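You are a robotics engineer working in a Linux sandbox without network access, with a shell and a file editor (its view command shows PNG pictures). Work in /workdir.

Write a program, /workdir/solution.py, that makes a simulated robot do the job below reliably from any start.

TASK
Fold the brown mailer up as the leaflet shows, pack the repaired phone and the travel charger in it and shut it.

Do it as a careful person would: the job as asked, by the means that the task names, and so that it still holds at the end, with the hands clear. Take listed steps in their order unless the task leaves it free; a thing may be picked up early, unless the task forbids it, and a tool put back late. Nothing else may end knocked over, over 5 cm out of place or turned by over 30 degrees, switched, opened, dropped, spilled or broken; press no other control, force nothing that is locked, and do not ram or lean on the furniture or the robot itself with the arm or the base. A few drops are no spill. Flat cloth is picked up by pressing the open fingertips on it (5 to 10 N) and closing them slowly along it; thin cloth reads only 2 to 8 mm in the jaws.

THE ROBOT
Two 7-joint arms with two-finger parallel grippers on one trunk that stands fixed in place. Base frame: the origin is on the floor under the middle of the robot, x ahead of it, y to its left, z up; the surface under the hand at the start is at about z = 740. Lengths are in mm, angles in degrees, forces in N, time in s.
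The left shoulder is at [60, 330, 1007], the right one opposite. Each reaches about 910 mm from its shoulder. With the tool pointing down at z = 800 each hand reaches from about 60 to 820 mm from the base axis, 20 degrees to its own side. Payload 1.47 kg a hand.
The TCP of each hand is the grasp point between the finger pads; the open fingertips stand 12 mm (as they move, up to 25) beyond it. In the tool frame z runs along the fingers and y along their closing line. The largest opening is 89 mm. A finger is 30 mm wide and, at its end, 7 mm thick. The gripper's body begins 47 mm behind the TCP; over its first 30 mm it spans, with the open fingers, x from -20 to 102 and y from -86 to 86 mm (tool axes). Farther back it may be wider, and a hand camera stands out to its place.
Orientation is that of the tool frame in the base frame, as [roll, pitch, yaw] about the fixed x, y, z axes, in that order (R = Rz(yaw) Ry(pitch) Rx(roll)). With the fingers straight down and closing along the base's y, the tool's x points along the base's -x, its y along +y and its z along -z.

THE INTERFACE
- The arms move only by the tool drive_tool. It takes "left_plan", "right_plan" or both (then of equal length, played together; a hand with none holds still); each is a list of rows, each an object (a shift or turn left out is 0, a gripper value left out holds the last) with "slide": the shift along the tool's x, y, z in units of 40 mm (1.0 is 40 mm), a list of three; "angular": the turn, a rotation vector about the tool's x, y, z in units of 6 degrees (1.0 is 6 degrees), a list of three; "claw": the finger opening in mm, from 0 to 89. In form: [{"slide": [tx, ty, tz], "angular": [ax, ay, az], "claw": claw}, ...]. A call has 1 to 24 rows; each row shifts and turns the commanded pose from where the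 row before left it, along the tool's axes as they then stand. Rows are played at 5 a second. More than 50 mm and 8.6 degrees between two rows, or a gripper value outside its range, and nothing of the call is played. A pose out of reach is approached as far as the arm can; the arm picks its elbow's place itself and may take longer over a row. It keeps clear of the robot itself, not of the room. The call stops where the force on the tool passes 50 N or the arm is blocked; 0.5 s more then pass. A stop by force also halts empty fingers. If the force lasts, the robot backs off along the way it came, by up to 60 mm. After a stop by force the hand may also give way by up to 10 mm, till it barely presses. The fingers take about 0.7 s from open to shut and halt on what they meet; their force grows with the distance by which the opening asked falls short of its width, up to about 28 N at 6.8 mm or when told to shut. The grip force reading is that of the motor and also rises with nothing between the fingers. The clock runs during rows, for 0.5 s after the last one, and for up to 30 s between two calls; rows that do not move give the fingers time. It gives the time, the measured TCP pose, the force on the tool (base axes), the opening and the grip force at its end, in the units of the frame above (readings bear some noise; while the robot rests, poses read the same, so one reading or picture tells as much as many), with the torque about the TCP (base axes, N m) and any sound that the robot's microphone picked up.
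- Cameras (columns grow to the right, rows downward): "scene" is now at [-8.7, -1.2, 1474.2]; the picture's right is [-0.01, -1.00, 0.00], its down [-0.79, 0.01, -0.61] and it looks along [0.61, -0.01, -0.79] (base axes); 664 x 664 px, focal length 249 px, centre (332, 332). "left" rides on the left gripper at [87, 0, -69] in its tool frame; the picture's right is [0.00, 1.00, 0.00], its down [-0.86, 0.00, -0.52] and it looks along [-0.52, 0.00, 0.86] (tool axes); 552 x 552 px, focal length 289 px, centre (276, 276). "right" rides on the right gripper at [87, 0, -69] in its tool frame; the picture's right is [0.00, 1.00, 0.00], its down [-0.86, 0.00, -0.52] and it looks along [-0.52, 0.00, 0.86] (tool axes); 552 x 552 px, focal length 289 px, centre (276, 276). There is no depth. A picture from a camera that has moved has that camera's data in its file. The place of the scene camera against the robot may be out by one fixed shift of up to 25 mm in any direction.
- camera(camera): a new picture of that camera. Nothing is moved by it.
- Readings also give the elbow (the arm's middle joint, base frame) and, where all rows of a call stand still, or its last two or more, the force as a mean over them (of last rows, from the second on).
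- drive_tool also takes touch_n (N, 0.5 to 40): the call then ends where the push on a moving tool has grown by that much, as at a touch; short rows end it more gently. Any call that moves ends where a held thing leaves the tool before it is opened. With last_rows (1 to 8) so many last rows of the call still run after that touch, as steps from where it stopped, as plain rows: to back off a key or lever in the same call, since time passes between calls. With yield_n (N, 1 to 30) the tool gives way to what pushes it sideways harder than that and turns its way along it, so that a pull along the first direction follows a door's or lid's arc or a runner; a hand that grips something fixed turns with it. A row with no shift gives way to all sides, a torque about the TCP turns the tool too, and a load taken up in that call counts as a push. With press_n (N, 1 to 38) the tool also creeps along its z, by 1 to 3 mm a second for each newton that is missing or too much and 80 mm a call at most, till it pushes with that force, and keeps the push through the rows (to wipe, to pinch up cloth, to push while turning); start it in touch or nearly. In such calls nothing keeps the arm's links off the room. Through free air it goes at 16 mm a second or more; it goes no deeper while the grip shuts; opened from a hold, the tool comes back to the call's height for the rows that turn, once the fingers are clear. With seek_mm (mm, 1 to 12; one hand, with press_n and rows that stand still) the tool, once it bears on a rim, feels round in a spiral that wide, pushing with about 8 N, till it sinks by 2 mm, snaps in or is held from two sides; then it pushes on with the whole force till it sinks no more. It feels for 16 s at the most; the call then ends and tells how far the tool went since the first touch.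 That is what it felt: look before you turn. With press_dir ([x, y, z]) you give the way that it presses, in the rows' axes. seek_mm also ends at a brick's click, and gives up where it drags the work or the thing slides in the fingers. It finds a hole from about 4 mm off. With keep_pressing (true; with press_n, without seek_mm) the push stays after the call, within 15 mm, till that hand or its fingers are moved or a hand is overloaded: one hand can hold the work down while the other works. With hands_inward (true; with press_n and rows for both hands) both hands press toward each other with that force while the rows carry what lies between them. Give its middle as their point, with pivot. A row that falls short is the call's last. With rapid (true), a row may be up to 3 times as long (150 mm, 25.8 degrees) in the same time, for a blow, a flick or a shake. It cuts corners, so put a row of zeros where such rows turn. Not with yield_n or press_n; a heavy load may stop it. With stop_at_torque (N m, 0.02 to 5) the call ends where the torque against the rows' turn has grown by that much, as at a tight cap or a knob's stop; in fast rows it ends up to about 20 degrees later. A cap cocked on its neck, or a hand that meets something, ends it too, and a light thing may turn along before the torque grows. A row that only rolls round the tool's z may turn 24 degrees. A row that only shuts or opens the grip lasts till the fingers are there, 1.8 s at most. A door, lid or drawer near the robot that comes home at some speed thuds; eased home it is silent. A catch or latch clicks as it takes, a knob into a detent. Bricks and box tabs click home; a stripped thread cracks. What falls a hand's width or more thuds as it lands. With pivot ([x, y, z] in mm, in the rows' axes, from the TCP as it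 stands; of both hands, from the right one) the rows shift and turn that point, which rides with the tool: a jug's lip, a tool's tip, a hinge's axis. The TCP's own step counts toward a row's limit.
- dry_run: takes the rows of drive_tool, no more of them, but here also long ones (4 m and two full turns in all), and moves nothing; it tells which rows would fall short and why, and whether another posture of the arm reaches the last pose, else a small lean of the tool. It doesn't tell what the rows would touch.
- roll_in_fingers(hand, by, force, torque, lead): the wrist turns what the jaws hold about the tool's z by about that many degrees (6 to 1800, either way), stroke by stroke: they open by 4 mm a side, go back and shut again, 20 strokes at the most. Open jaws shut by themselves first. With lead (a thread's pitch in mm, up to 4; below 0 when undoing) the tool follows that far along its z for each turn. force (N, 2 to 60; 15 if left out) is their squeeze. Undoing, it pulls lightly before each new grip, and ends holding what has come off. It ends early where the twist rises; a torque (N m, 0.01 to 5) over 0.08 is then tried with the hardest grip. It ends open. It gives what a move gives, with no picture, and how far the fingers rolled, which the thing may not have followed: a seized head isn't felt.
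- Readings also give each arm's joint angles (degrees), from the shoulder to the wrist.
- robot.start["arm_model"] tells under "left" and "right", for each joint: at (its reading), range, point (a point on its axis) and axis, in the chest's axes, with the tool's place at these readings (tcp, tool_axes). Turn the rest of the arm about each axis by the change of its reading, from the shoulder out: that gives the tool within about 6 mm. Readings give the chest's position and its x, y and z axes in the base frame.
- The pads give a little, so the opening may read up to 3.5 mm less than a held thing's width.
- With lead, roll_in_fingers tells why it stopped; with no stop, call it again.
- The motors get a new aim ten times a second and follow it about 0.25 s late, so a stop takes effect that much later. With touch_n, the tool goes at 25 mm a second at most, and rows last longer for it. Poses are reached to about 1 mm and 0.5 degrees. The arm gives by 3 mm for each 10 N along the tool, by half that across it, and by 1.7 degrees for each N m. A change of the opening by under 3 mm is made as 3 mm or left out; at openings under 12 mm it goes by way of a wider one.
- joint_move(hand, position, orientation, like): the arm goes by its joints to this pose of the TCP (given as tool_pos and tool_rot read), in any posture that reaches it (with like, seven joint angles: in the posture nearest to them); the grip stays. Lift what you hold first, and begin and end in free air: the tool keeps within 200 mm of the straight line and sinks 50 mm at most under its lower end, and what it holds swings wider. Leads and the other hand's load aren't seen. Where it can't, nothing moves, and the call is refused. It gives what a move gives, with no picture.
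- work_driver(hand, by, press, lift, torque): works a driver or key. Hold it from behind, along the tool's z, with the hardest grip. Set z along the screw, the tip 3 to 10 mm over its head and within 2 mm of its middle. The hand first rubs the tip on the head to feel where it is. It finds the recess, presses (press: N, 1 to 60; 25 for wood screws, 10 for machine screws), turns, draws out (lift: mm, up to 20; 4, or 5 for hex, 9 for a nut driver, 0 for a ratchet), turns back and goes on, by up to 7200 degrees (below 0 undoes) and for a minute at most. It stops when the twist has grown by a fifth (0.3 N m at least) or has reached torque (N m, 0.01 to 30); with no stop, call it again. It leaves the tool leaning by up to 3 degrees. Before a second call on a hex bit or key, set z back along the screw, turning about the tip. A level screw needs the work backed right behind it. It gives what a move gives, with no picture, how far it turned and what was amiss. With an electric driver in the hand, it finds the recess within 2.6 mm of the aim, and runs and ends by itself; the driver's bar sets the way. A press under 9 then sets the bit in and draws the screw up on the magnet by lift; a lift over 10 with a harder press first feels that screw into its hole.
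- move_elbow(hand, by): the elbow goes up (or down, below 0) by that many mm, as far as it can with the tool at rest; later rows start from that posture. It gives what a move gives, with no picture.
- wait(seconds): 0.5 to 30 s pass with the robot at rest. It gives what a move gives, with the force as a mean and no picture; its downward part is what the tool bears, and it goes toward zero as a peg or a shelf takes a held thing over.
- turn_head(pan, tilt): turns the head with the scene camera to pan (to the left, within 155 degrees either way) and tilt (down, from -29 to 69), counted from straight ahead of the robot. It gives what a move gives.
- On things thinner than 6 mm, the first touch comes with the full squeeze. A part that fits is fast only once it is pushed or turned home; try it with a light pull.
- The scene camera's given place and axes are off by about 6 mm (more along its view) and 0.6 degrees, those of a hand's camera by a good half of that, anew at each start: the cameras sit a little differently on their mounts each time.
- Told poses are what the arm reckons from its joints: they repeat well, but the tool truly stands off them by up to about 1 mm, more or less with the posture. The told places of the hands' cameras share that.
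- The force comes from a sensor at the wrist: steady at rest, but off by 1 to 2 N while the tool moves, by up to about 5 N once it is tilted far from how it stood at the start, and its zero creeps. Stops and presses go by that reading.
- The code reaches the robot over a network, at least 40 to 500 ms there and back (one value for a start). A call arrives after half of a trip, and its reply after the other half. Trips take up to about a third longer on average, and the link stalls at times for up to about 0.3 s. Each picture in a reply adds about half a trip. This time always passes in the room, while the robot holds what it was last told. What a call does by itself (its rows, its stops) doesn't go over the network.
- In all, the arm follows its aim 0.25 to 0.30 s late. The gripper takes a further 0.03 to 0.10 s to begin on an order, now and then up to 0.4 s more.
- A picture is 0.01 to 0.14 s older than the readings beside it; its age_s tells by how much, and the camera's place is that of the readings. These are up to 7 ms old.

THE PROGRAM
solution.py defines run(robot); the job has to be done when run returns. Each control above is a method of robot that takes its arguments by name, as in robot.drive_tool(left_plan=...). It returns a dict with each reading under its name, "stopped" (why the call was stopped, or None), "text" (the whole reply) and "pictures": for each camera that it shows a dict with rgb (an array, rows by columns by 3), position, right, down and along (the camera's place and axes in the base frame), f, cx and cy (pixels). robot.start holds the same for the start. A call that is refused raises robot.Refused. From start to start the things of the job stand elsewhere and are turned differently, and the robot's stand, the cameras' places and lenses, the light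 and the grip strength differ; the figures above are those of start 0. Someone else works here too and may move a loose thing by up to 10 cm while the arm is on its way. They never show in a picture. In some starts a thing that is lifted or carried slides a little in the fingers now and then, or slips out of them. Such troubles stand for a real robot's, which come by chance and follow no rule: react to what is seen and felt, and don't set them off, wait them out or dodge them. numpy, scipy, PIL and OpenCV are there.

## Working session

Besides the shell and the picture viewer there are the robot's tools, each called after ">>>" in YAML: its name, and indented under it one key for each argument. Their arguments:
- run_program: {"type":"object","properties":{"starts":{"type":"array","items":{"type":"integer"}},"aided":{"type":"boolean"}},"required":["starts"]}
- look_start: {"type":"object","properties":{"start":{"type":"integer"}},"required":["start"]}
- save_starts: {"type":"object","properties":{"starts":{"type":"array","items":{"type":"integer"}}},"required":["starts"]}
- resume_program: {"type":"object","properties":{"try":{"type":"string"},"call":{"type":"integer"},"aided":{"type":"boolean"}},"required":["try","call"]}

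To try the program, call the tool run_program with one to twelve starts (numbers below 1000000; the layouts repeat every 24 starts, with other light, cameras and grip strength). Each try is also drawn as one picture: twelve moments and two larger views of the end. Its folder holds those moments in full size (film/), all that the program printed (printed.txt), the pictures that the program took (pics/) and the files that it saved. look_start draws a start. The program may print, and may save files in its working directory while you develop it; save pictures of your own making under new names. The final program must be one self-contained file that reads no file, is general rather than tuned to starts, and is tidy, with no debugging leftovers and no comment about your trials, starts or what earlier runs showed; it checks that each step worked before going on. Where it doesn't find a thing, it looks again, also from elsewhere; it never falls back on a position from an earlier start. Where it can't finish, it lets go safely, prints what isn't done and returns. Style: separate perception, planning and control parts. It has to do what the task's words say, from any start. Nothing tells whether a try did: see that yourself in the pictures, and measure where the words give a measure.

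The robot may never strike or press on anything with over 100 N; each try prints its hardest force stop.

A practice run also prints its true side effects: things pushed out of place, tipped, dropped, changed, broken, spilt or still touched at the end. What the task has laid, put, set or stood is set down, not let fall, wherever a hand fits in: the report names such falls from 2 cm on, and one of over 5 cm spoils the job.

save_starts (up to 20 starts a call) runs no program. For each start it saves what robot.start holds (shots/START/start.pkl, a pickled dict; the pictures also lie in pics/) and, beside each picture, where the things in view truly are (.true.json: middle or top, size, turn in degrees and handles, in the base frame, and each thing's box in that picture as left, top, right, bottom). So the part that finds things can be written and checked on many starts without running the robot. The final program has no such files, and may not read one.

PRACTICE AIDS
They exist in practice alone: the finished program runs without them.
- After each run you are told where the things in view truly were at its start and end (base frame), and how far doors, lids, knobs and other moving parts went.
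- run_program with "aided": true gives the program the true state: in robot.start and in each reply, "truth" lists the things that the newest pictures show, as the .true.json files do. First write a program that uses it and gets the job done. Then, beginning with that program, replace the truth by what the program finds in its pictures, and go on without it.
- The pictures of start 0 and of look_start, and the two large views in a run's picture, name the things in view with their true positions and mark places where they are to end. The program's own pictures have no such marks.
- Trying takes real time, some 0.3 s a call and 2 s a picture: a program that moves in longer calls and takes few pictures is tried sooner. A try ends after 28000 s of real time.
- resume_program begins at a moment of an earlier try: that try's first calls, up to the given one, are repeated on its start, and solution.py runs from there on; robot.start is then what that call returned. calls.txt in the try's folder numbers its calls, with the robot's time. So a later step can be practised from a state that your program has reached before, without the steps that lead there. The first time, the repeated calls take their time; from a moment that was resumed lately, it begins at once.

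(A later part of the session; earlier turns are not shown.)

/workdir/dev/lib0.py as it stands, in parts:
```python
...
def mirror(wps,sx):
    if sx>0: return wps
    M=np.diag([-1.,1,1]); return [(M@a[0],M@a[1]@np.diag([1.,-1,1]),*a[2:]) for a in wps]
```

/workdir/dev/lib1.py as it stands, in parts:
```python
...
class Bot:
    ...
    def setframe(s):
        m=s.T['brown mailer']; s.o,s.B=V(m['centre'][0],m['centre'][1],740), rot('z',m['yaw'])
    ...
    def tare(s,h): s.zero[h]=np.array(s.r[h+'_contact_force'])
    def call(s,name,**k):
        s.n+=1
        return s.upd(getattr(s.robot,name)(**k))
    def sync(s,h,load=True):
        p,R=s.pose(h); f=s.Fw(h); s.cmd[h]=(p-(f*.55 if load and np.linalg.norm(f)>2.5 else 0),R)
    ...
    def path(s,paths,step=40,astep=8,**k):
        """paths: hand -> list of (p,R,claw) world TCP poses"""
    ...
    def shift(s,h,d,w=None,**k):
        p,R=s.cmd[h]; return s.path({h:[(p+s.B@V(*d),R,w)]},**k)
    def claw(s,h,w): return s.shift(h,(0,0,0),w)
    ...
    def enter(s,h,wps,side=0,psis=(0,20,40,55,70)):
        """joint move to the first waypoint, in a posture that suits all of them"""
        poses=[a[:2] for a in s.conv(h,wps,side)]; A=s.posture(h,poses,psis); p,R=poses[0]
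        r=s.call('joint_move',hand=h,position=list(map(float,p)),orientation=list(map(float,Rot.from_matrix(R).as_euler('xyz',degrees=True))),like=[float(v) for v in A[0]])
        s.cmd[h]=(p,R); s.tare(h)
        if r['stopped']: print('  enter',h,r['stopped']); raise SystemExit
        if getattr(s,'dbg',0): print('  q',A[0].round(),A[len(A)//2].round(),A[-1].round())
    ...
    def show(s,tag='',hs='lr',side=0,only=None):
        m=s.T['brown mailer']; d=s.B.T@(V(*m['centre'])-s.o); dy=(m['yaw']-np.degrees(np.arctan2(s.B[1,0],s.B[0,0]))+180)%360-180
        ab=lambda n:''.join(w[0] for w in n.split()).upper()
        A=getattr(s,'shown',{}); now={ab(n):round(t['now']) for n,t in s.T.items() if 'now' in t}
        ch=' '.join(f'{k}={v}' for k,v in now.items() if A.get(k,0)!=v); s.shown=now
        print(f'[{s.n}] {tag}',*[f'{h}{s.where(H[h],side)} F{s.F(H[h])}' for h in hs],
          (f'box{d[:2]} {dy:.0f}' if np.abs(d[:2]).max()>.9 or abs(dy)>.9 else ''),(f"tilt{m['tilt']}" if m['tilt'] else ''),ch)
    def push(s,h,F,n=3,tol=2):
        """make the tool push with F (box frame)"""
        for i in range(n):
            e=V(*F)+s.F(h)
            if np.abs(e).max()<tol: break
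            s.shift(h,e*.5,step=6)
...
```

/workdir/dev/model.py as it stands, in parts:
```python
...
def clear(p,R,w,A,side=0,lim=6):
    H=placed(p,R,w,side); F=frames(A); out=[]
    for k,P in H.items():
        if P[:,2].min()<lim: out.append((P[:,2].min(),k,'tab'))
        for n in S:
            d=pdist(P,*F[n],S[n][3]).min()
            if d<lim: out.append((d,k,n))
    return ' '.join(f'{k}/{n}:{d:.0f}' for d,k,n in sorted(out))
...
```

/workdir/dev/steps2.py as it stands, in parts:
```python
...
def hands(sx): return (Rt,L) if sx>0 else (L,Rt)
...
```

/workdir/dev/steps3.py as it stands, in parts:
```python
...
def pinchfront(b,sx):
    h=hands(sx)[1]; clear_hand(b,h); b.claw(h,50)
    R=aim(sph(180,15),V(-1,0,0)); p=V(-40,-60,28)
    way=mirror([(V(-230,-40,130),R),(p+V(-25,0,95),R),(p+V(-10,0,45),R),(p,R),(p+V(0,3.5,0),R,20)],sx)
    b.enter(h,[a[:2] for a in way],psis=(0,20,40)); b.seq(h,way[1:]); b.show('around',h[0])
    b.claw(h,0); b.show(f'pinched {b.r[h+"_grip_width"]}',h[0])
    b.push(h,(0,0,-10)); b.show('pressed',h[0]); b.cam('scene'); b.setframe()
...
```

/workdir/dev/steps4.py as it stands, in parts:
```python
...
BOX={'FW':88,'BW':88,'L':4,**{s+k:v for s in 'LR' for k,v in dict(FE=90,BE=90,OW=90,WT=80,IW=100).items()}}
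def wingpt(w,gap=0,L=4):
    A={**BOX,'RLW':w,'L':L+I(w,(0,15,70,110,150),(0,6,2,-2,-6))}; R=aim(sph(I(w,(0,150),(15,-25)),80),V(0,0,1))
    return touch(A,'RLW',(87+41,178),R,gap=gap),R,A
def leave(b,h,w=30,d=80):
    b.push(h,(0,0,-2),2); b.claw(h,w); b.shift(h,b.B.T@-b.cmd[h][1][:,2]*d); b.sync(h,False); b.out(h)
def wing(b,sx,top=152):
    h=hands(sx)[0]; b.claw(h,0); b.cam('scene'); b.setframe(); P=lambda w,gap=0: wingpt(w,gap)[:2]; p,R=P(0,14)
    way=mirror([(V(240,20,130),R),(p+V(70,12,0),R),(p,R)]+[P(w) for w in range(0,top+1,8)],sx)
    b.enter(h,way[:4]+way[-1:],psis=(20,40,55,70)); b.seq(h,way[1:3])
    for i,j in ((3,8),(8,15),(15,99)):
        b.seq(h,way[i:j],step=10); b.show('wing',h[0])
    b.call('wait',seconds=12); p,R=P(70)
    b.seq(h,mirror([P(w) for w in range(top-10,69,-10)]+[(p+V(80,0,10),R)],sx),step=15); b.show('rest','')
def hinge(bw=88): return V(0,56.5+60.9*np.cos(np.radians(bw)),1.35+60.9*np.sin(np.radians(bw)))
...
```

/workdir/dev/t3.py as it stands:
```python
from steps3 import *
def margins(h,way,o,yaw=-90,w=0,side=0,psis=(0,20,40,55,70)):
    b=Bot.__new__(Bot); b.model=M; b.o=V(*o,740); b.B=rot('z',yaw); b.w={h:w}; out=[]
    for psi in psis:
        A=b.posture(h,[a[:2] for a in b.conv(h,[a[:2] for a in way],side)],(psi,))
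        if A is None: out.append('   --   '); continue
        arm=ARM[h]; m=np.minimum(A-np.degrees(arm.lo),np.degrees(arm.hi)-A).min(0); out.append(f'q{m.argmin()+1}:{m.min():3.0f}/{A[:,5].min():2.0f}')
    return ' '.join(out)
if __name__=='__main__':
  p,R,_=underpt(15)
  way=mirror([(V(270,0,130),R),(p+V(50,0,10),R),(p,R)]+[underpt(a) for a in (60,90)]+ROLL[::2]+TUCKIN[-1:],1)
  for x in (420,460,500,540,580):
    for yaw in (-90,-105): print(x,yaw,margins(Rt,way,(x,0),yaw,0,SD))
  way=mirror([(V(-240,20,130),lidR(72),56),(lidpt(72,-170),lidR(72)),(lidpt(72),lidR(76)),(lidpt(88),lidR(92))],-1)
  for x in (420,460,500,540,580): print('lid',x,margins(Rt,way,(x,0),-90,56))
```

```bash
cd /workdir/dev; sed -i 's/R=aim(sph(I(w,(0,150),(15,-25)),80),V(0,0,1))/R=aim(sph(I(w,(0,150),(10,-10)),70),V(0,-1,0))/; s/b.enter(h,way\[:4\]+way\[-1:\],psis=(20,40,55,70))/b.enter(h,way[:4]+way[-1:],psis=(0,20,40))/' steps4.py
cat > ../solution.py <<'E'
import sys; sys.path.insert(0,'/workdir/dev')
from steps4 import *
def run(robot):
    b=Bot(robot,True); b.w[L]=0; b.w[Rt]=0
    b.show('start')
    leave(b,Rt); b.push(L,(0,0,-12)); b.show('held')
    wing(b,1); print('CP',b.n)
    b.out(Rt); pinchfront(b,-1)
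    leave(b,L); print('CP',b.n)
    wing(b,-1); b.out(L); b.cam('scene')
E
```

```text
(no output)
```

>>> resume_program:
  try: "050_start9"
  call: 376
  aided: true

```text
start 9: the program ran to its end; ended at 659 s after 41 calls; force stops 0; side effects: mailer front is still touched; picture: runs/051_start9/film.png
truly, at the start (base frame, mm): brown mailer middle [566.0, 38.0, 741.0], turned -69.0 degrees; repaired phone middle [728.0, -282.0, 748.0], turned 112.0 degrees; brown mailer inside top [569.0, 40.0, 743.0], turned -69.0 degrees; travel charger middle [763.0, -177.0, 750.0], turned -32.0 degrees; brown mailer left front ear middle [443.0, 120.0, 741.0], turned to -0.0 degrees (shut 90.0, open 0.0); brown mailer left wall top middle [508.0, 191.0, 741.0], turned to 0.0 degrees (shut 90.0, open 0.0); brown mailer left inner wall middle [496.0, 222.0, 741.0], turned to 0.0 degrees (shut 90.0, open 0.0); brown mailer left outer wall middle [520.0, 159.0, 741.0], turned to -0.0 degrees (shut 90.0, open 0.0); brown mailer front wall middle [485.0, 8.0, 741.0], turned to 0.0 degrees (shut 90.0, open 0.0); brown mailer left back ear middle [603.0, 181.0, 741.0], turned to 0.0 degrees (shut 90.0, open 0.0); brown mailer right front ear middle [528.0, -104.0, 741.0], turned to -0.0 degrees (shut 90.0, open 0.0); brown mailer back wall middle [647.0, 69.0, 741.0], turned to -0.0 degrees (shut 90.0, open 0.0); brown mailer left lid wing middle [688.0, 202.0, 741.0], turned to 0.0 degrees (shut 90.0, open 0.0); brown mailer right inner wall middle [635.0, -145.0, 741.0], turned to 0.0 degrees (shut 90.0, open 0.0); brown mailer right wall top middle [624.0, -114.0, 741.0], turned to 0.0 degrees (shut 90.0, open 0.0); brown mailer lid middle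 [727.0, 100.0, 741.0], turned to -0.0 degrees (shut 90.0, open 0.0)
truly, at the end (base frame, mm): brown mailer middle [470.0, 2.0, 742.0], turned -91.0 degrees; repaired phone middle [728.0, -282.0, 748.0], turned 112.0 degrees; brown mailer inside top [474.0, 1.0, 743.0], turned -91.0 degrees; brown mailer front wall middle [414.0, 2.0, 772.0], turned to 89.8 degrees (shut 90.0, open 0.0); brown mailer right inner wall middle [469.0, -90.0, 774.0], turned to 99.1 degrees (shut 90.0, open 0.0); brown mailer right wall top middle [469.0, -94.0, 803.0], turned to 80.1 degrees (shut 90.0, open 0.0); brown mailer right outer wall middle [469.0, -97.0, 772.0], turned to 89.6 degrees (shut 90.0, open 0.0); brown mailer back wall middle [527.0, 1.0, 772.0], turned to 89.1 degrees (shut 90.0, open 0.0); brown mailer lid middle [526.0, 1.0, 857.0], turned to 2.8 degrees (shut 90.0, open 0.0); brown mailer left front ear middle [440.0, 97.0, 771.0], turned to 89.5 degrees (shut 90.0, open 0.0); brown mailer left inner wall middle [471.0, 93.0, 774.0], turned to 98.1 degrees (shut 90.0, open 0.0); brown mailer left wall top middle [471.0, 97.0, 803.0], turned to 81.1 degrees (shut 90.0, open 0.0); brown mailer left outer wall middle [471.0, 100.0, 772.0], turned to 89.6 degrees (shut 90.0, open 0.0); brown mailer left back ear middle [503.0, 96.0, 771.0], turned to 89.5 degrees (shut 90.0, open 0.0); brown mailer left lid wing middle [504.0, 89.0, 857.0], turned to 87.0 degrees (shut 90.0, open 0.0); brown mailer tuck flap middle [523.0, 1.0, 939.0], turned to 1.1 degrees (shut 90.0, open 0.0)
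truly, parts that move: brown mailer left front ear turns from 90 (shut) to 0 (open) degrees: -0 at the start, -0 to 89.9 on the way, 89.5 at the end; brown mailer left wall top turns from 90 (shut) to 0 (open) degrees: 0 at the start, 0 to 81.1 on the way, 81.1 at the end; brown mailer left inner wall turns from 90 (shut) to 0 (open) degrees: 0 at the start, 0 to 99.6 on the way, 98.1 at the end; brown mailer left outer wall turns from 90 (shut) to 0 (open) degrees: -0 at the start, -0 to 90.4 on the way, 89.6 at the end; brown mailer front wall turns from 90 (shut) to 0 (open) degrees: 0 at the start, 0 to 90.6 on the way, 89.8 at the end; brown mailer left back ear turns from 90 (shut) to 0 (open) degrees: 0 at the start, 0 to 89.5 on the way, 89.5 at the end; brown mailer right front ear turns from 90 (shut) to 0 (open) degrees: -0 at the start, -0 to 90 on the way, 89.5 at the end; brown mailer back wall turns from 90 (shut) to 0 (open) degrees: -0 at the start, -0 to 90.6 on the way, 89.1 at the end
   SOUND heard: click, click
[2] start l[-95.5  -9.4   9.6] F[-0.3 -0.7  7.2] r[94.9 -9.2  8.8] F[-0.2 -0.8  4.6]   RIW=100 ROW=90 LIW=100 LOW=90 LFE=90 RFE=90 RWT=80 LWT=81 RLW=7 FW=89 BW=89 L=5
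[8] held l[-95.5  -9.6   9.4] F[ 0.5  0.3 10.4] r[230. -10. 129.] F[-0.6 -0.7 -0.4]   RIW=99 L=4
[13] wing r[129.8  41.8 121.3] F[1.5 1.6 0.6] box[-1. -2.] -1  RLW=26 BW=90 L=6
[14] wing r[ 93.3  15.3 120.5] F[1.2 0.7 0.1] box[-1. -2.] -1 tilt1 RLW=83
[15] wing r[ 58.2  30.8 124.6] F[ 1.9 -1.7 -0.2] box[-2.  1.] 1 tilt1 RLW=151 L=0
[17] rest box[-2. -1.] 0  LIW=99 RLW=89 BW=89 L=3 TF=1
CP 17
[22] around r[ 40.1 -56.3  28.3] F[0.1 0.1 0.2] box[-1. -2.] 0  
[23] pinched 3.2 r[ 40.2 -56.7  28.5] F[ 0.2 -0.7  0.1] box[-2. -1.] 0  FW=90
[26] pressed r[ 40.2 -56.7  28.4] F[ 2.3 -3.6 14. ] box[-2. -1.] 0  
CP 30
[35] wing l[-129.9   42.2  120.9] F[0.3 2.8 0.3]   LIW=98 RLW=88 BW=91 L=8 LLW=25
[36] wing l[-92.9  15.5 120.6] F[-1.5  1.4 -0.6] box[0. 1.] 0  FW=91 L=6 LLW=86
[37] wing l[-58.1  31.  125.1] F[-1.3 -0.2 -0.7] box[2. 3.] -1  FW=90 L=0 LLW=147
[39] rest box[2. 2.] -1  BW=89 L=3 LLW=87
```

```bash
cd /workdir/dev; cat > t4.py <<'E'
from steps4 import *
from t3 import margins
for sl in (0,15,25):
  for cam in (1,-1):
    for f1,p1 in ((-78,55),(-60,70),(-90,45)):
        def tp(phi,psi,r=24):
            K=hinge()+rot('x',phi)@V(0,0,109.8); T=rot('x',psi)
            return K+T@V(10,0,r),T@aim(sph(0,sl),V(cam,0,0))
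        way=[tp(f1*t,p1*t) for t in np.linspace(0,1,6)]
        p,R=way[-1]; A={**BOX,'RLW':88,'LLW':88,'L':f1+2,'TF':p1-f1}
        print(sl,cam,f1,p1,'|',margins(Rt,way,(470,0)),'|',' '.join(c for c in clear(p,R,2.7,A).split() if 'TF' not in c))
E
python t4.py
```

```text
0 1 -78 55 |    --       --       --       --       --    | 
0 1 -60 70 |    --       --       --       --       --    | 
0 1 -90 45 |    --       --       --       --       --    | 
0 -1 -78 55 | q4: 65/23 q5: 62/39 q5: 54/55 q5: 48/67 q5: 41/79 | 
0 -1 -60 70 | q5: 54/26 q5: 48/42 q5: 40/58 q5: 33/70 q5: 24/83 | 
0 -1 -90 45 | q4: 69/22 q4: 69/37 q5: 66/53 q5: 59/64 q2: 46/76 | 
15 1 -78 55 |    --       --       --       --       --    | 
15 1 -60 70 |    --       --       --       --       --    | 
15 1 -90 45 |    --       --       --       --       --    | 
15 -1 -78 55 | q5: 30/ 3 q5: 38/19 q5: 38/34 q5: 37/46 q5: 33/57 | 
15 -1 -60 70 | q5: 25/ 3 q5: 25/20 q5: 22/37 q5: 19/49 q5: 14/61 | 
15 -1 -90 45 | q5: 45/-0 q5: 54/16 q5: 53/32 q5: 50/44 q2: 45/55 | 
25 1 -78 55 |    --       --       --       --       --    | 
25 1 -60 70 |    --       --       --       --       --    | 
25 1 -90 45 | q5: 14/ 2    --       --       --       --    | tip+/L:6
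25 -1 -78 55 |    --    q5: 14/ 5 q5: 24/20 q5: 27/31 q5: 28/43 | 
25 -1 -60 70 |    --    q5:  7/ 6 q5:  8/22 q5:  8/34 q5:  7/46 | 
25 -1 -90 45 |    --    q5: 26/ 2 q5: 41/18 q5: 44/30 q5: 43/40 | tip-/L:6
```

```bash
cd /workdir/dev; cat >> steps4.py <<'E'
def tuckpt(phi,psi,r=24):
    K=hinge()+rot('x',phi)@V(0,0,109.8); T=rot('x',psi)
    return K+T@V(10,0,r),T@aim(sph(0,12),V(-1,0,0))
def tuck(b,sx,f1=-75,p1=65):
    h=hands(sx)[0]; b.claw(h,44); b.cam('scene'); b.setframe(); f0=b.ang('back wall')+b.ang('lid')-90
    p,R=tuckpt(f0,f0); d=-R[:,2]
    arc=[tuckpt(f0+(f1-f0)*t,f0+(p1-f0)*t) for t in np.linspace(0,1,17)]
    way=mirror([(V(230,0,260),R),(p+d*60,R),(p,R)]+arc,sx)
    b.enter(h,way[:3]+way[5::3],psis=(40,55,70)); b.seq(h,way[1:3]); b.claw(h,14); b.claw(h,0); b.show(f'pinched {b.r[h+"_grip_width"]}',h[0])
    for i,j in ((3,8),(8,14),(14,17),(17,99)):
        b.seq(h,way[i:j],step=10,astep=5); b.show('tuck',h[0])
    b.call('wait',seconds=12); b.show('held',h[0]); print('CP',b.n)
    b.seq(h,mirror([tuckpt(f1*(1-.4*t),p1*(1-.4*t)) for t in np.linspace(0,1,6)],sx),step=10,astep=5); b.show('eased',h[0])
    b.claw(h,30); b.shift(h,b.B.T@-b.cmd[h][1][:,2]*70); b.show('rest',''); b.out(h,z=220); b.cam('scene'); b.show('rest','')
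E
cat > ../solution.py <<'E'
import sys; sys.path.insert(0,'/workdir/dev')
from steps4 import *
def run(robot):
    b=Bot(robot,True); b.w[L]=0; b.w[Rt]=0
    b.show('start')
    tuck(b,-1)
E
```

```text
(no output)
```

>>> resume_program:
  try: "051_start9"
  call: 417
  aided: true

```text
start 9: the program ran to its end; ended at 696 s after 18 calls; force stops 0; side effects: mailer front is still touched; picture: runs/052_start9/film.png
truly, at the start (base frame, mm): brown mailer middle [566.0, 38.0, 741.0], turned -69.0 degrees; repaired phone middle [728.0, -282.0, 748.0], turned 112.0 degrees; brown mailer inside top [569.0, 40.0, 743.0], turned -69.0 degrees; travel charger middle [763.0, -177.0, 750.0], turned -32.0 degrees; brown mailer left front ear middle [443.0, 120.0, 741.0], turned to -0.0 degrees (shut 90.0, open 0.0); brown mailer left wall top middle [508.0, 191.0, 741.0], turned to 0.0 degrees (shut 90.0, open 0.0); brown mailer left inner wall middle [496.0, 222.0, 741.0], turned to 0.0 degrees (shut 90.0, open 0.0); brown mailer left outer wall middle [520.0, 159.0, 741.0], turned to -0.0 degrees (shut 90.0, open 0.0); brown mailer front wall middle [485.0, 8.0, 741.0], turned to 0.0 degrees (shut 90.0, open 0.0); brown mailer left back ear middle [603.0, 181.0, 741.0], turned to 0.0 degrees (shut 90.0, open 0.0); brown mailer right front ear middle [528.0, -104.0, 741.0], turned to -0.0 degrees (shut 90.0, open 0.0); brown mailer back wall middle [647.0, 69.0, 741.0], turned to -0.0 degrees (shut 90.0, open 0.0); brown mailer left lid wing middle [688.0, 202.0, 741.0], turned to 0.0 degrees (shut 90.0, open 0.0); brown mailer right inner wall middle [635.0, -145.0, 741.0], turned to 0.0 degrees (shut 90.0, open 0.0); brown mailer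 right wall top middle [624.0, -114.0, 741.0], turned to 0.0 degrees (shut 90.0, open 0.0); brown mailer lid middle [727.0, 100.0, 741.0], turned to -0.0 degrees (shut 90.0, open 0.0)
truly, at the end (base frame, mm): brown mailer middle [469.0, 2.0, 742.0], turned -90.0 degrees; repaired phone middle [728.0, -282.0, 748.0], turned 112.0 degrees; brown mailer inside top [473.0, 2.0, 743.0], turned -90.0 degrees; brown mailer front wall middle [413.0, 2.0, 772.0], turned to 89.9 degrees (shut 90.0, open 0.0); brown mailer right inner wall middle [469.0, -90.0, 774.0], turned to 99.1 degrees (shut 90.0, open 0.0); brown mailer right wall top middle [469.0, -93.0, 803.0], turned to 80.1 degrees (shut 90.0, open 0.0); brown mailer right outer wall middle [469.0, -97.0, 772.0], turned to 89.6 degrees (shut 90.0, open 0.0); brown mailer back wall middle [526.0, 2.0, 772.0], turned to 89.1 degrees (shut 90.0, open 0.0); brown mailer left front ear middle [438.0, 97.0, 771.0], turned to 89.5 degrees (shut 90.0, open 0.0); brown mailer left inner wall middle [470.0, 93.0, 774.0], turned to 98.1 degrees (shut 90.0, open 0.0); brown mailer left wall top middle [470.0, 97.0, 803.0], turned to 81.1 degrees (shut 90.0, open 0.0); brown mailer left outer wall middle [470.0, 100.0, 772.0], turned to 89.6 degrees (shut 90.0, open 0.0); brown mailer lid middle [565.0, 1.0, 842.0], turned to -43.1 degrees (shut 90.0, open 0.0); brown mailer left back ear middle [502.0, 97.0, 771.0], turned to 89.5 degrees (shut 90.0, open 0.0); brown mailer left lid wing middle [550.0, 90.0, 858.0], turned to 87.0 degrees (shut 90.0, open 0.0); brown mailer tuck flap middle [585.0, 1.0, 902.0], turned to 83.6 degrees (shut 90.0, open 0.0)
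truly, parts that move: brown mailer left front ear turns from 90 (shut) to 0 (open) degrees: -0 at the start, -0 to 89.9 on the way, 89.5 at the end; brown mailer left wall top turns from 90 (shut) to 0 (open) degrees: 0 at the start, 0 to 81.1 on the way, 81.1 at the end; brown mailer left inner wall turns from 90 (shut) to 0 (open) degrees: 0 at the start, 0 to 99.6 on the way, 98.1 at the end; brown mailer left outer wall turns from 90 (shut) to 0 (open) degrees: -0 at the start, -0 to 90.4 on the way, 89.6 at the end; brown mailer front wall turns from 90 (shut) to 0 (open) degrees: 0 at the start, 0 to 90.6 on the way, 89.9 at the end; brown mailer left back ear turns from 90 (shut) to 0 (open) degrees: 0 at the start, 0 to 89.5 on the way, 89.5 at the end; brown mailer right front ear turns from 90 (shut) to 0 (open) degrees: -0 at the start, -0 to 89.6 on the way, 89.5 at the end; brown mailer back wall turns from 90 (shut) to 0 (open) degrees: -0 at the start, -0 to 90.6 on the way, 89.1 at the end
[2] start l[-230.9   -6.2  130.1] F[ 0.7 -0.6 -0.1] r[ 42.2 -55.9  27.5] F[ 0.7 -0.9  9.8]   FW=90 RFE=90 RIW=99 RWT=80 ROW=90 BW=89 L=3 LFE=90 LIW=98 LWT=81 LOW=90 LLW=87 TF=1
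[8] pinched 3.2 l[ -9.2  53.8 195. ] F[0.1 0.1 0.4] box[0. 0.] 1  L=2
[9] tuck l[ -9.5  82.6 190.5] F[ 0.9 -2.7  1.7] box[1. 0.] 0  BW=85 L=-10 TF=30
[10] tuck l[ -9.5 122.  159.7] F[ 0.6 -0.3  3.6] box[1. 0.] 0  L=-38 TF=84
[11] tuck l[ -9.7 135.9 133.2] F[0.5 0.3 2.6] box[1. 0.] 0  BW=86 L=-55 TF=112
[12] tuck l[ -9.9 144.2 103.1] F[1.9 1.2 2.4] box[1. 0.] 1  BW=87 L=-70 TF=139
[13] held l[-10.1 142.9 100.8] F[-0.1 -0.2  1.5] box[ 0. -1.] 1  BW=88 L=-73 TF=140
CP 13
[14] eased l[ -9.7 120.8 157.8] F[ 1.6 -1.3 -0.6] box[0. 0.] 1  BW=89 L=-45 TF=84
[16] rest box[ 0. -1.] 1  L=-43
[18] rest box[ 0. -1.] 1
```

```bash
cd /workdir/dev; cat >> steps4.py <<'E'
def closept(a):
    """back finger's pad edge, hand axes and opening with the lid a degrees past upright"""
    K=hinge(89); s=I(a,(-45,0,25,50,62,90),(92,85,75,52,45,42)); psi=I(a,(-45,0,30),(-22,-5,0))
    T=rot('x',a); R=rot('x',psi)@aim(sph(0,0),V(-1,0,0)); p=K+T@V(10,1.35,s)
    apex=K+T@V(0,0,109.8)
    if a<psi: p=apex+T@V(10,1.35,0)+R[:,2]*(109.8-s)
    w=I(a,(38,52,68,74),(89,p[1]-apex[1]+4.5,p[1]-apex[1]+4.5,89))
    return p,R,float(min(w,89))
SDC=1 if closept(30)[1][1,1]>0 else -1
def rimR(): return aim(sph(0,85),V(0,-1,0))
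def holdrim(b,sx,F=12):
    h=hands(sx)[0]; b.claw(h,0); R=rimR(); p=V(94.5,-5,70)
    way=mirror([(V(230,-5,130),R),(p+V(10,0,40),R),(p+V(0,0,8),R),(p+V(0,0,-6),R)],sx)
    b.enter(h,way,psis=(0,20,40)); b.seq(h,way[1:3]); b.sync(h,False); b.tare(h)
    b.seq(h,way[3:],touch_n=2,step=3); b.show('rim',h[0]); b.push(h,(0,0,-F)); b.show('rim',h[0])
def close(b,sx):
    h=hands(sx)[0]; sd=SDC; b.claw(h,89); a0=round(b.ang('back wall')+b.ang('lid')-90)
    p,R,w=closept(a0-5); arc=[closept(a) for a in range(a0-5,91,3)]
    way=mirror([(V(230,60,260),R),(p-R[:,2]*70,R),(p,R)],sx); sd*=sx
    b.enter(h,way+mirror([a[:2] for a in arc[::8]],sx),sd,psis=(20,40,55)); b.seq(h,way[1:],sd)
    last=a0-5
    for a1 in (0,30,45,54,60,66,72,80,86,90):
        b.seq(h,mirror([closept(a) for a in np.linspace(last,a1,int(abs(a1-last)/3)+2)[1:]],sx),sd,step=10); b.show(f'a{a1} w{b.r[h+"_grip_width"]}',h[0],sd); last=a1
        if a1==60: b.cam(h)
    b.cam(h); b.shift(h,(0,0,30),step=5); b.show('off',''); b.call('wait',seconds=5); b.show('off','')
E
cat > t4.py <<'E'
from steps4 import *
from t3 import margins
for a in (-48,-30,-10,10,30,40,46,52,58,62,68,74,82,90):
    p,R,w=closept(a); A={**BOX,'BW':89,'RLW':88,'LLW':88,'L':a+1,'TF':I(a,(42,52,62,70,90),(84,115,112,103,91))}
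    print(a,p,round(w),clear(p,R,w,A,SDC),'tip',on(A,'TF',0,281.5))
print(margins(Rt,[closept(a)[:2] for a in (-48,0,40,90)],(470,0),-90,89,SDC))
p=V(94.5,-5,70); R=rimR()
for a in (0,30,60,90): print(clear(p,R,0,{**BOX,'RLW':88,'LLW':88,'L':a,'TF':90},lim=10))
print(margins(Rt,[(V(230,-5,130),R),(p,R)],(470,0)))
E
python t4.py
```

```text
-48 [ 10.  133.4 118.2] 89 fin+/TF:-0 fin+/L:-0 tip+/L:3 tip [  0.  107.2 179.6]
-30 [ 10.  108.  137.3] 89 fin+/TF:0 fin+/L:0 tip+/L:2 tip [  0.   68.5 189.2]
-10 [ 10.   74.4 147.2] 89 fin+/TF:0 fin+/L:0 tip+/L:0 tip [  0.   24.4 185.3]
10 [ 10.   44.8 142.2] 89 tip+/L:0 fin+/L:3 tip [  0.  -15.7 166.6]
30 [ 10.   23.5 123.9] 89 tip+/L:0 fin+/L:6 tip [  0.  -46.9 135.2]
40 [ 10.   19.3 110. ] 82 tip+/L:-0 tip-/TF:3 fin-/TF:5 tip [  0. -58. 116.]
46 [ 10.   18.4 101.9] 63 tip-/TF:-1 tip+/L:-0 fin-/TF:2 tip [  0.  -54.6  95.5]
52 [10.  18.3 94.6] 52 fin-/TF:-1 tip-/TF:-1 tip+/L:-0 fin-/L:3 tip [  0.  -41.2  76.9]
58 [10.  18.1 88.5] 58 tip-/TF:-1 fin-/TF:-0 tip+/L:-0 fin-/L:3 tip [  0.  -43.9  66.8]
62 [10.  18.5 84.6] 62 tip+/L:0 tip-/TF:0 fin-/TF:1 fin-/L:3 tip [  0.  -45.1  59.8]
68 [10.  16.9 80.1] 66 tip+/L:-0 tip-/TF:0 fin-/TF:2 fin-/L:3 tip [  0.  -50.6  49.4]
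74 [10.  15.9 75.6] 89 tip+/L:0 tip [  0.  -53.1  38.4]
82 [10.  15.3 69.5] 89 tip+/L:0 tip [  0.  -53.3  23.3]
90 [10.  15.6 63.6] 89 tip+/L:0 tip [  0.  -51.3   7.9]
q4: 59/41 q4: 59/45 q4: 58/56 q2: 54/67 q2: 47/78
tip-/RWT:-1 tip-/ROW:0 tip-/RIW:2 tip+/RWT:6 tip+/RIW:6 tip+/ROW:7 tip-/RFE:7 fin-/ROW:7 fin-/RWT:8 fin+/ROW:10 fin+/RWT:10
tip-/RWT:-1 tip-/ROW:0 tip-/RIW:2 tip+/RLW:4 tip-/RLW:5 tip+/RWT:6 tip+/RIW:6 tip+/ROW:7 tip-/RFE:7 fin-/ROW:7 fin-/RWT:8 fin+/ROW:10 fin+/RWT:10
tip-/RWT:-1 tip-/ROW:0 tip-/RIW:2 tip+/RLW:5 tip-/RLW:5 tip+/RWT:6 tip+/RIW:6 tip+/ROW:7 tip-/RFE:7 fin-/ROW:7 fin-/RWT:8 fin+/ROW:10 fin+/RWT:10
tip-/RWT:-1 tip-/ROW:0 tip-/RIW:2 tip+/RWT:6 tip+/RIW:6 tip-/L:7 tip-/RLW:7 tip+/ROW:7 tip-/RFE:7 fin-/ROW:7 tip+/RLW:8 tip+/L:8 fin-/RWT:8 fin+/ROW:10 fin+/RWT:10
q4: 53/86 q4: 52/69 q7: 44/53 q7: 33/43 q7: 20/34
```

```bash
cd /workdir/dev; cat > ../solution.py <<'E'
import sys; sys.path.insert(0,'/workdir/dev')
from steps4 import *
def run(robot):
    b=Bot(robot,True); b.w[Rt]=0
    leave(b,Rt); b.cam('scene'); b.setframe(); b.show('free',''); print('CP',b.n)
    holdrim(b,1); print('CP',b.n)
    close(b,-1)
E
```

```text
(no output)
```

>>> resume_program:
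  try: "052_start9"
  call: 435
  aided: true

```text
start 9: the program crashed; ended at 711 s after 13 calls; force stops 0; side effects: mailer right roll is still touched; picture: runs/053_start9/film.png
truly, at the start (base frame, mm): brown mailer middle [566.0, 38.0, 741.0], turned -69.0 degrees; repaired phone middle [728.0, -282.0, 748.0], turned 112.0 degrees; brown mailer inside top [569.0, 40.0, 743.0], turned -69.0 degrees; travel charger middle [763.0, -177.0, 750.0], turned -32.0 degrees; brown mailer left front ear middle [443.0, 120.0, 741.0], turned to -0.0 degrees (shut 90.0, open 0.0); brown mailer left wall top middle [508.0, 191.0, 741.0], turned to 0.0 degrees (shut 90.0, open 0.0); brown mailer left inner wall middle [496.0, 222.0, 741.0], turned to 0.0 degrees (shut 90.0, open 0.0); brown mailer left outer wall middle [520.0, 159.0, 741.0], turned to -0.0 degrees (shut 90.0, open 0.0); brown mailer front wall middle [485.0, 8.0, 741.0], turned to 0.0 degrees (shut 90.0, open 0.0); brown mailer left back ear middle [603.0, 181.0, 741.0], turned to 0.0 degrees (shut 90.0, open 0.0); brown mailer right front ear middle [528.0, -104.0, 741.0], turned to -0.0 degrees (shut 90.0, open 0.0); brown mailer back wall middle [647.0, 69.0, 741.0], turned to -0.0 degrees (shut 90.0, open 0.0); brown mailer left lid wing middle [688.0, 202.0, 741.0], turned to 0.0 degrees (shut 90.0, open 0.0); brown mailer right inner wall middle [635.0, -145.0, 741.0], turned to 0.0 degrees (shut 90.0, open 0.0); brown mailer right wall top middle [624.0, -114.0, 741.0], turned to 0.0 degrees (shut 90.0, open 0.0); brown mailer lid middle [727.0, 100.0, 741.0], turned to -0.0 degrees (shut 90.0, open 0.0)
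truly, at the end (base frame, mm): brown mailer middle [467.0, 2.0, 741.0], turned -90.0 degrees; repaired phone middle [728.0, -282.0, 748.0], turned 112.0 degrees; brown mailer inside top [471.0, 2.0, 743.0], turned -90.0 degrees; travel charger middle [763.0, -177.0, 750.0], turned -32.0 degrees; brown mailer right wall top middle [467.0, -93.0, 803.0], turned to 80.1 degrees (shut 90.0, open 0.0); brown mailer right outer wall middle [467.0, -97.0, 772.0], turned to 89.9 degrees (shut 90.0, open 0.0); brown mailer right inner wall middle [467.0, -90.0, 774.0], turned to 99.1 degrees (shut 90.0, open 0.0); brown mailer right back ear middle [499.0, -94.0, 771.0], turned to 89.5 degrees (shut 90.0, open 0.0); brown mailer right lid wing middle [547.0, -86.0, 858.0], turned to 88.4 degrees (shut 90.0, open 0.0); brown mailer front wall middle [411.0, 2.0, 772.0], turned to 89.9 degrees (shut 90.0, open 0.0); brown mailer back wall middle [524.0, 1.0, 772.0], turned to 89.2 degrees (shut 90.0, open 0.0); brown mailer lid middle [563.0, 1.0, 842.0], turned to -43.0 degrees (shut 90.0, open 0.0); brown mailer tuck flap middle [583.0, 1.0, 902.0], turned to 83.6 degrees (shut 90.0, open 0.0); brown mailer left lid wing middle [547.0, 89.0, 858.0], turned to 86.9 degrees (shut 90.0, open 0.0); brown mailer left inner wall middle [468.0, 93.0, 774.0], turned to 98.1 degrees (shut 90.0, open 0.0); brown mailer left wall top middle [468.0, 97.0, 803.0], turned to 81.1 degrees (shut 90.0, open 0.0)
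truly, parts that move: brown mailer left front ear turns from 90 (shut) to 0 (open) degrees: -0 at the start, -0 to 89.5 on the way, 89.5 at the end; brown mailer left wall top turns from 90 (shut) to 0 (open) degrees: 0 at the start, 0 to 81.1 on the way, 81.1 at the end; brown mailer left inner wall turns from 90 (shut) to 0 (open) degrees: 0 at the start, 0 to 98.1 on the way, 98.1 at the end; brown mailer left outer wall turns from 90 (shut) to 0 (open) degrees: -0 at the start, -0 to 89.6 on the way, 89.6 at the end; brown mailer front wall turns from 90 (shut) to 0 (open) degrees: 0 at the start, 0 to 90 on the way, 89.9 at the end; brown mailer left back ear turns from 90 (shut) to 0 (open) degrees: 0 at the start, 0 to 89.5 on the way, 89.5 at the end; brown mailer right front ear turns from 90 (shut) to 0 (open) degrees: -0 at the start, -0 to -0 on the way, -0 at the end; brown mailer back wall turns from 90 (shut) to 0 (open) degrees: -0 at the start, -0 to 89.3 on the way, 89.2 at the end
[7] free   FW=90 RIW=99 RWT=80 ROW=90 RBE=90 BW=89 LFE=90 LIW=98 LWT=81 RLW=88 LOW=90 L=-43 TF=84 LLW=87 LBE=90
CP 7
[11] rim r[94.7 -5.  69.9] F[0.3 0.1 1.4] box[-1.  0.] 0  
[12] rim r[94.3 -4.5 69. ] F[ 0.7 -0.  11.7] box[-1.  0.] 0  
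CP 12
Traceback (most recent call last):
  File "solution.py", line 7, in run
    close(b,-1)
    ~~~~~^^^^^^
  File "/workdir/dev/steps4.py", line 64, in close
    b.enter(h,way+mirror([a[:2] for a in arc[::8]],sx),sd,psis=(20,40,55)); b.seq(h,way[1:],sd)
    ~~~~~~~^^^^^^^^^^^^^^^^^^^^^^^^^^^^^^^^^^^^^^^^^^^^^^^^^^^^^^^^^^^^^^^
  File "/workdir/dev/lib1.py", line 132, in enter
    r=s.call('joint_move',hand=h,position=list(map(float,p)),orientation=list(map(float,Rot.from_matrix(R).as_euler('xyz',degrees=True))),like=[float(v) for v in A[0]])
                                                                                                                                                                  ~^^^
TypeError: 'NoneType' object is not subscriptable
```

```bash
cd /workdir/dev; cat > t4.py <<'E'
from steps4 import *
from t3 import margins
p,R,w=closept(-49)
for st in ((230,60,260),(200,60,220),(180,100,230)):
    print(st,margins(Rt,[(V(*st),R),(p-R[:,2]*70,R),(p,R)]+[closept(a)[:2] for a in (-25,0,40,90)],(470,0),-90,89,SDC))
    print(st,margins(L,mirror([(V(*st),R),(p-R[:,2]*70,R),(p,R)]+[closept(a)[:2] for a in (-25,0,40,90)],-1),(470,0),-90,89,-SDC))
    print(st,margins(Rt,[(V(*st),R)],(470,0),-90,89,SDC))
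E
python t4.py
```

```text
(230, 60, 260)    --       --       --       --       --   
(230, 60, 260)    --       --       --       --       --   
(230, 60, 260) q6: 79/99 q6: 78/100 q6: 74/104 q6: 70/108 q2: 62/114
(200, 60, 220)    --       --       --       --       --   
(200, 60, 220)    --       --       --       --       --   
(200, 60, 220) q6: 85/93 q6: 84/94 q6: 80/98 q2: 70/103 q2: 59/109
(180, 100, 230)    --       --       --       --       --   
(180, 100, 230)    --       --       --       --       --   
(180, 100, 230) q6: 80/98 q6: 79/99 q6: 76/102 q2: 69/107 q2: 59/113
```

```bash
cd /workdir/dev; sed -i 's/psi=I(a,(-45,0,30),(-22,-5,0))/psi=I(a,(-45,0,30),(-15,-5,0))/; s/way=mirror(\[(V(230,60,260),R),(p-R\[:,2\]\*70,R),(p,R)\],sx); sd\*=sx/way=mirror([(V(220,p[1],p[2]+40),R),(p+V(0,0,32),R),(p,R)],sx); sd*=sx/' steps4.py; cat > t4.py <<'E'
from steps4 import *
from t3 import margins
p,R,w=closept(-49); A={**BOX,'BW':89,'RLW':88,'LLW':88,'L':-43,'TF':84}
for x in (100,60,10): print(clear(V(x,p[1],p[2]+32),R,89,A,SDC,20))
print(clear(p,R,89,A,SDC,20))
for x in (440,470): print(margins(Rt,[(V(220,p[1],p[2]+40),R),(p+V(0,0,32),R),(p,R)]+[closept(a)[:2] for a in (-25,0,40,90)],(x,0),-90,89,SDC))
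E
python t4.py
cat > ../solution.py <<'E'
import sys; sys.path.insert(0,'/workdir/dev')
from steps4 import *
def run(robot):
    b=Bot(robot,True); b.w[Rt]=0
    close(b,-1)
E
```

```text
tip+/L:6 tip+/TF:7 tip+/RLW:13 fin+/TF:15 fin+/L:17
tip+/TF:5 tip+/L:6 fin+/TF:14 fin+/L:17 tip+/RLW:17
tip+/TF:5 tip+/L:6 fin+/TF:14 fin+/L:17
body/TF:5 fin+/TF:8 fin+/L:8 cam/TF:12 tip+/L:13 tip+/TF:14 lnk-/TF:16
q4: 54/39 q4: 56/44 q4: 58/55 q4: 59/66 q2: 49/78
q4: 59/41 q4: 61/45 q4: 63/56 q2: 57/67 q2: 49/78
```

>>> resume_program:
  try: "053_start9"
  call: 447
  aided: true

```text
start 9: the program ran to its end; ended at 744 s after 20 calls; force stops 0; side effects: mailer flap is still touched; mailer right roll is still touched; picture: runs/054_start9/film.png
truly, at the start (base frame, mm): brown mailer middle [566.0, 38.0, 741.0], turned -69.0 degrees; repaired phone middle [728.0, -282.0, 748.0], turned 112.0 degrees; brown mailer inside top [569.0, 40.0, 743.0], turned -69.0 degrees; travel charger middle [763.0, -177.0, 750.0], turned -32.0 degrees; brown mailer left front ear middle [443.0, 120.0, 741.0], turned to -0.0 degrees (shut 90.0, open 0.0); brown mailer left wall top middle [508.0, 191.0, 741.0], turned to 0.0 degrees (shut 90.0, open 0.0); brown mailer left inner wall middle [496.0, 222.0, 741.0], turned to 0.0 degrees (shut 90.0, open 0.0); brown mailer left outer wall middle [520.0, 159.0, 741.0], turned to -0.0 degrees (shut 90.0, open 0.0); brown mailer front wall middle [485.0, 8.0, 741.0], turned to 0.0 degrees (shut 90.0, open 0.0); brown mailer left back ear middle [603.0, 181.0, 741.0], turned to 0.0 degrees (shut 90.0, open 0.0); brown mailer right front ear middle [528.0, -104.0, 741.0], turned to -0.0 degrees (shut 90.0, open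 0.0); brown mailer back wall middle [647.0, 69.0, 741.0], turned to -0.0 degrees (shut 90.0, open 0.0); brown mailer left lid wing middle [688.0, 202.0, 741.0], turned to 0.0 degrees (shut 90.0, open 0.0); brown mailer right inner wall middle [635.0, -145.0, 741.0], turned to 0.0 degrees (shut 90.0, open 0.0); brown mailer right wall top middle [624.0, -114.0, 741.0], turned to 0.0 degrees (shut 90.0, open 0.0); brown mailer lid middle [727.0, 100.0, 741.0], turned to -0.0 degrees (shut 90.0, open 0.0)
truly, at the end (base frame, mm): brown mailer middle [465.0, 3.0, 741.0], turned -89.0 degrees; repaired phone middle [728.0, -282.0, 748.0], turned 112.0 degrees; travel charger middle [763.0, -177.0, 750.0], turned -32.0 degrees; brown mailer right wall top middle [466.0, -93.0, 803.0], turned to 80.1 degrees (shut 90.0, open 0.0); brown mailer tuck flap middle [410.0, 2.0, 845.0], turned to 76.9 degrees (shut 90.0, open 0.0); brown mailer right lid wing middle [463.0, -85.0, 815.0], turned to 88.7 degrees (shut 90.0, open 0.0); brown mailer lid middle [475.0, 3.0, 833.0], turned to 54.8 degrees (shut 90.0, open 0.0); brown mailer right outer wall middle [466.0, -96.0, 772.0], turned to 89.6 degrees (shut 90.0, open 0.0); brown mailer right inner wall middle [466.0, -89.0, 774.0], turned to 99.1 degrees (shut 90.0, open 0.0); brown mailer front wall middle [409.0, 2.0, 772.0], turned to 90.0 degrees (shut 90.0, open 0.0); brown mailer left lid wing middle [461.0, 90.0, 815.0], turned to 88.2 degrees (shut 90.0, open 0.0); brown mailer left wall top middle [464.0, 98.0, 803.0], turned to 81.2 degrees (shut 90.0, open 0.0); brown mailer back wall middle [521.0, 3.0, 772.0], turned to 91.2 degrees (shut 90.0, open 0.0); brown mailer left inner wall middle [464.0, 94.0,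 774.0], turned to 98.1 degrees (shut 90.0, open 0.0); brown mailer left outer wall middle [464.0, 101.0, 772.0], turned to 89.6 degrees (shut 90.0, open 0.0)
truly, parts that move: brown mailer left front ear turns from 90 (shut) to 0 (open) degrees: -0 at the start, -0 to 89.5 on the way, 89.5 at the end; brown mailer left wall top turns from 90 (shut) to 0 (open) degrees: 0 at the start, 0 to 81.2 on the way, 81.2 at the end; brown mailer left inner wall turns from 90 (shut) to 0 (open) degrees: 0 at the start, 0 to 98.1 on the way, 98.1 at the end; brown mailer left outer wall turns from 90 (shut) to 0 (open) degrees: -0 at the start, -0 to 89.6 on the way, 89.6 at the end; brown mailer front wall turns from 90 (shut) to 0 (open) degrees: 0 at the start, 0 to 90 on the way, 90 at the end; brown mailer left back ear turns from 90 (shut) to 0 (open) degrees: 0 at the start, 0 to 89.5 on the way, 89.5 at the end; brown mailer right front ear turns from 90 (shut) to 0 (open) degrees: -0 at the start, -0 to -0 on the way, -0 at the end; brown mailer back wall turns from 90 (shut) to 0 (open) degrees: -0 at the start, -0 to 91.3 on the way, 91.2 at the end
[6] a0 w88.7 l[-10.4  58.6 147. ] F[-0.8  1.1 -0.2]   RWT=80 ROW=90 RIW=99 FW=90 BW=91 L=-2 TF=84 LLW=87 LIW=98 LWT=81 LFE=90 LBE=90 LOW=90 RLW=88
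[7] a30 w88.7 l[-10.4  23.3 124.1] F[0.  0.9 1.2]   L=27
[8] a45 w69.9 l[ -9.7  23.7 110.6] F[-2.3  1.3 10. ]   L=33 TF=100
  (left tool) stopped in row 4 (left hand): the held t
[10] a54 w54.7 l[-9.  18.2 92.8] F[-0.5 -1.2  4.1]   L=50 TF=121 LLW=88
[11] a60 w62.9 l[-9.1 20.7 89.3] F[-0.6  0.2  6.4]   L=52 TF=115
[13] a66 w62.9 l[-9.1 18.5 83.8] F[-0.8  0.6  6.4]   L=60 TF=116
[14] a72 w83.6 l[-9.6 18.4 78.3] F[-0.3  1.5  4.6]   L=66 TF=84
[15] a80 w89.7 l[-9.6 17.1 72.7] F[-0.5  1.1  4.3]   L=74 LLW=89 RLW=89
[16] a86 w89.7 l[-9.7 17.3 68.8] F[-1.4  1.5  4.7]   L=80 TF=78
[17] a90 w90.1 l[-9.7 18.9 67.1] F[-1.3  2.   6. ]   L=81 TF=75
[19] off box[-1. -2.] 1  L=55 TF=76 LLW=88
[20] off box[-1. -2.] 1  TF=77
```

```bash
cd /workdir/dev; cat >> steps4.py <<'E'
def closept(a):
    K=hinge(90); s=I(a,(-45,0,30,50),(92,85,78,74)); psi=I(a,(-45,0,30,50,70,90),(-15,-5,3,10,24,20))
    T=rot('x',a); R=rot('x',psi)@aim(sph(0,0),V(-1,0,0)); p=K+T@V(10,1.35,s)
    apex=K+T@V(0,0,109.8)
    if a<psi: p=apex+T@V(10,1.35,0)+R[:,2]*(109.8-s)
    t=rot('x',a+I(a,(56,70),(116,110))); u,n=t[:,2],t[:,1]; q=apex+n*1.35; y=rot('x',psi)[:,1]
    w=((p-q)@n)/(y@n)
    return p,R,float(min(89,I(a,(40,54,71,76),(75,w,w,66))) if a>40 else I(a,(30,40),(89,75)))
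def close(b,sx):
    h=hands(sx)[0]; sd=SDC; b.claw(h,89); a0=round(b.ang('back wall')+b.ang('lid')-90)
    p,R,w=closept(a0-5); arc=[closept(a) for a in range(a0-5,91,3)]
    way=mirror([(V(220,p[1],p[2]+40),R),(p+V(0,0,32),R),(p,R)],sx); sd*=sx
    b.enter(h,way+mirror([a[:2] for a in arc[::8]],sx),sd,psis=(20,40,55)); b.seq(h,way[1:],sd)
    last=a0-5
    for a1 in (25,34,40,46,54,62,71,77,84,90,93,96):
        b.seq(h,mirror([closept(a) for a in np.linspace(last,a1,int(abs(a1-last)/3)+2)[1:]],sx),sd,step=10); b.show(f'a{a1} w{b.r[h+"_grip_width"]}',h[0],sd); last=a1
        if a1==71: b.cam(h)
    b.cam(h); b.shift(h,(0,0,60),step=5); b.show('off',''); b.call('wait',seconds=5); b.show('off','')
E
cat > t4.py <<'E'
from steps4 import *
from t3 import margins
for a in (30,40,46,50,54,58,62,66,71,74,77,82,90):
    p,R,w=closept(a); A={**BOX,'BW':90,'RLW':88,'LLW':88,'L':a,'TF':I(a,(42,54,56,70,72,90),(84,116,116,110,102,91))}
    print(a,p,round(w),clear(p,R,w,A,SDC),'tip',on(A,'TF',0,281.5))
E
python t4.py
```

```text
30 [ 10.   18.7 130.5] 89 tip+/L:-0 fin+/L:5 tip [  0.  -48.  135.3]
40 [ 10.    8.7 121.3] 75 tip+/L:-0 tip-/TF:6 tip [  0.  -59.1 116. ]
46 [ 10.    3.6 115.2] 59 tip+/L:-0 tip-/TF:3 tip [  0.  -56.9  96.5]
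50 [ 10.    0.7 110.9] 48 tip+/L:-0 tip-/TF:3 tip [  0.  -50.3  83.5]
54 [ 10.   -2.6 106.8] 37 tip+/L:-0 tip-/TF:0 fin-/TF:4 tip [  0.  -41.8  73.3]
58 [ 10.   -5.5 102.6] 37 tip+/L:-0 tip-/TF:0 fin-/TF:4 tip [  0.  -43.1  66.5]
62 [10.  -8.2 98.2] 38 tip+/L:-0 tip-/TF:0 fin-/TF:4 tip [  0.  -44.8  59.7]
66 [ 10.  -10.6  93.6] 38 tip+/L:-0 tip-/TF:0 fin-/TF:4 tip [  0.  -46.   52.7]
71 [ 10.  -13.   87.6] 38 tip-/TF:-1 tip+/L:-0 fin-/TF:3 tip [  0.  -50.2  43.8]
74 [ 10.  -14.3  83.9] 55 tip+/L:-0 tip-/FW:5 tip [  0.  -54.   38.4]
77 [ 10.  -15.3  80.2] 66 tip+/L:-0 tip [  0.  -54.3  32.8]
82 [ 10.  -16.6  73.9] 66 tip+/L:-0 tip [  0.  -54.2  23.3]
90 [ 10.  -17.5  63.6] 66 tip+/L:-0 tip [  0.  -52.4   8. ]
```

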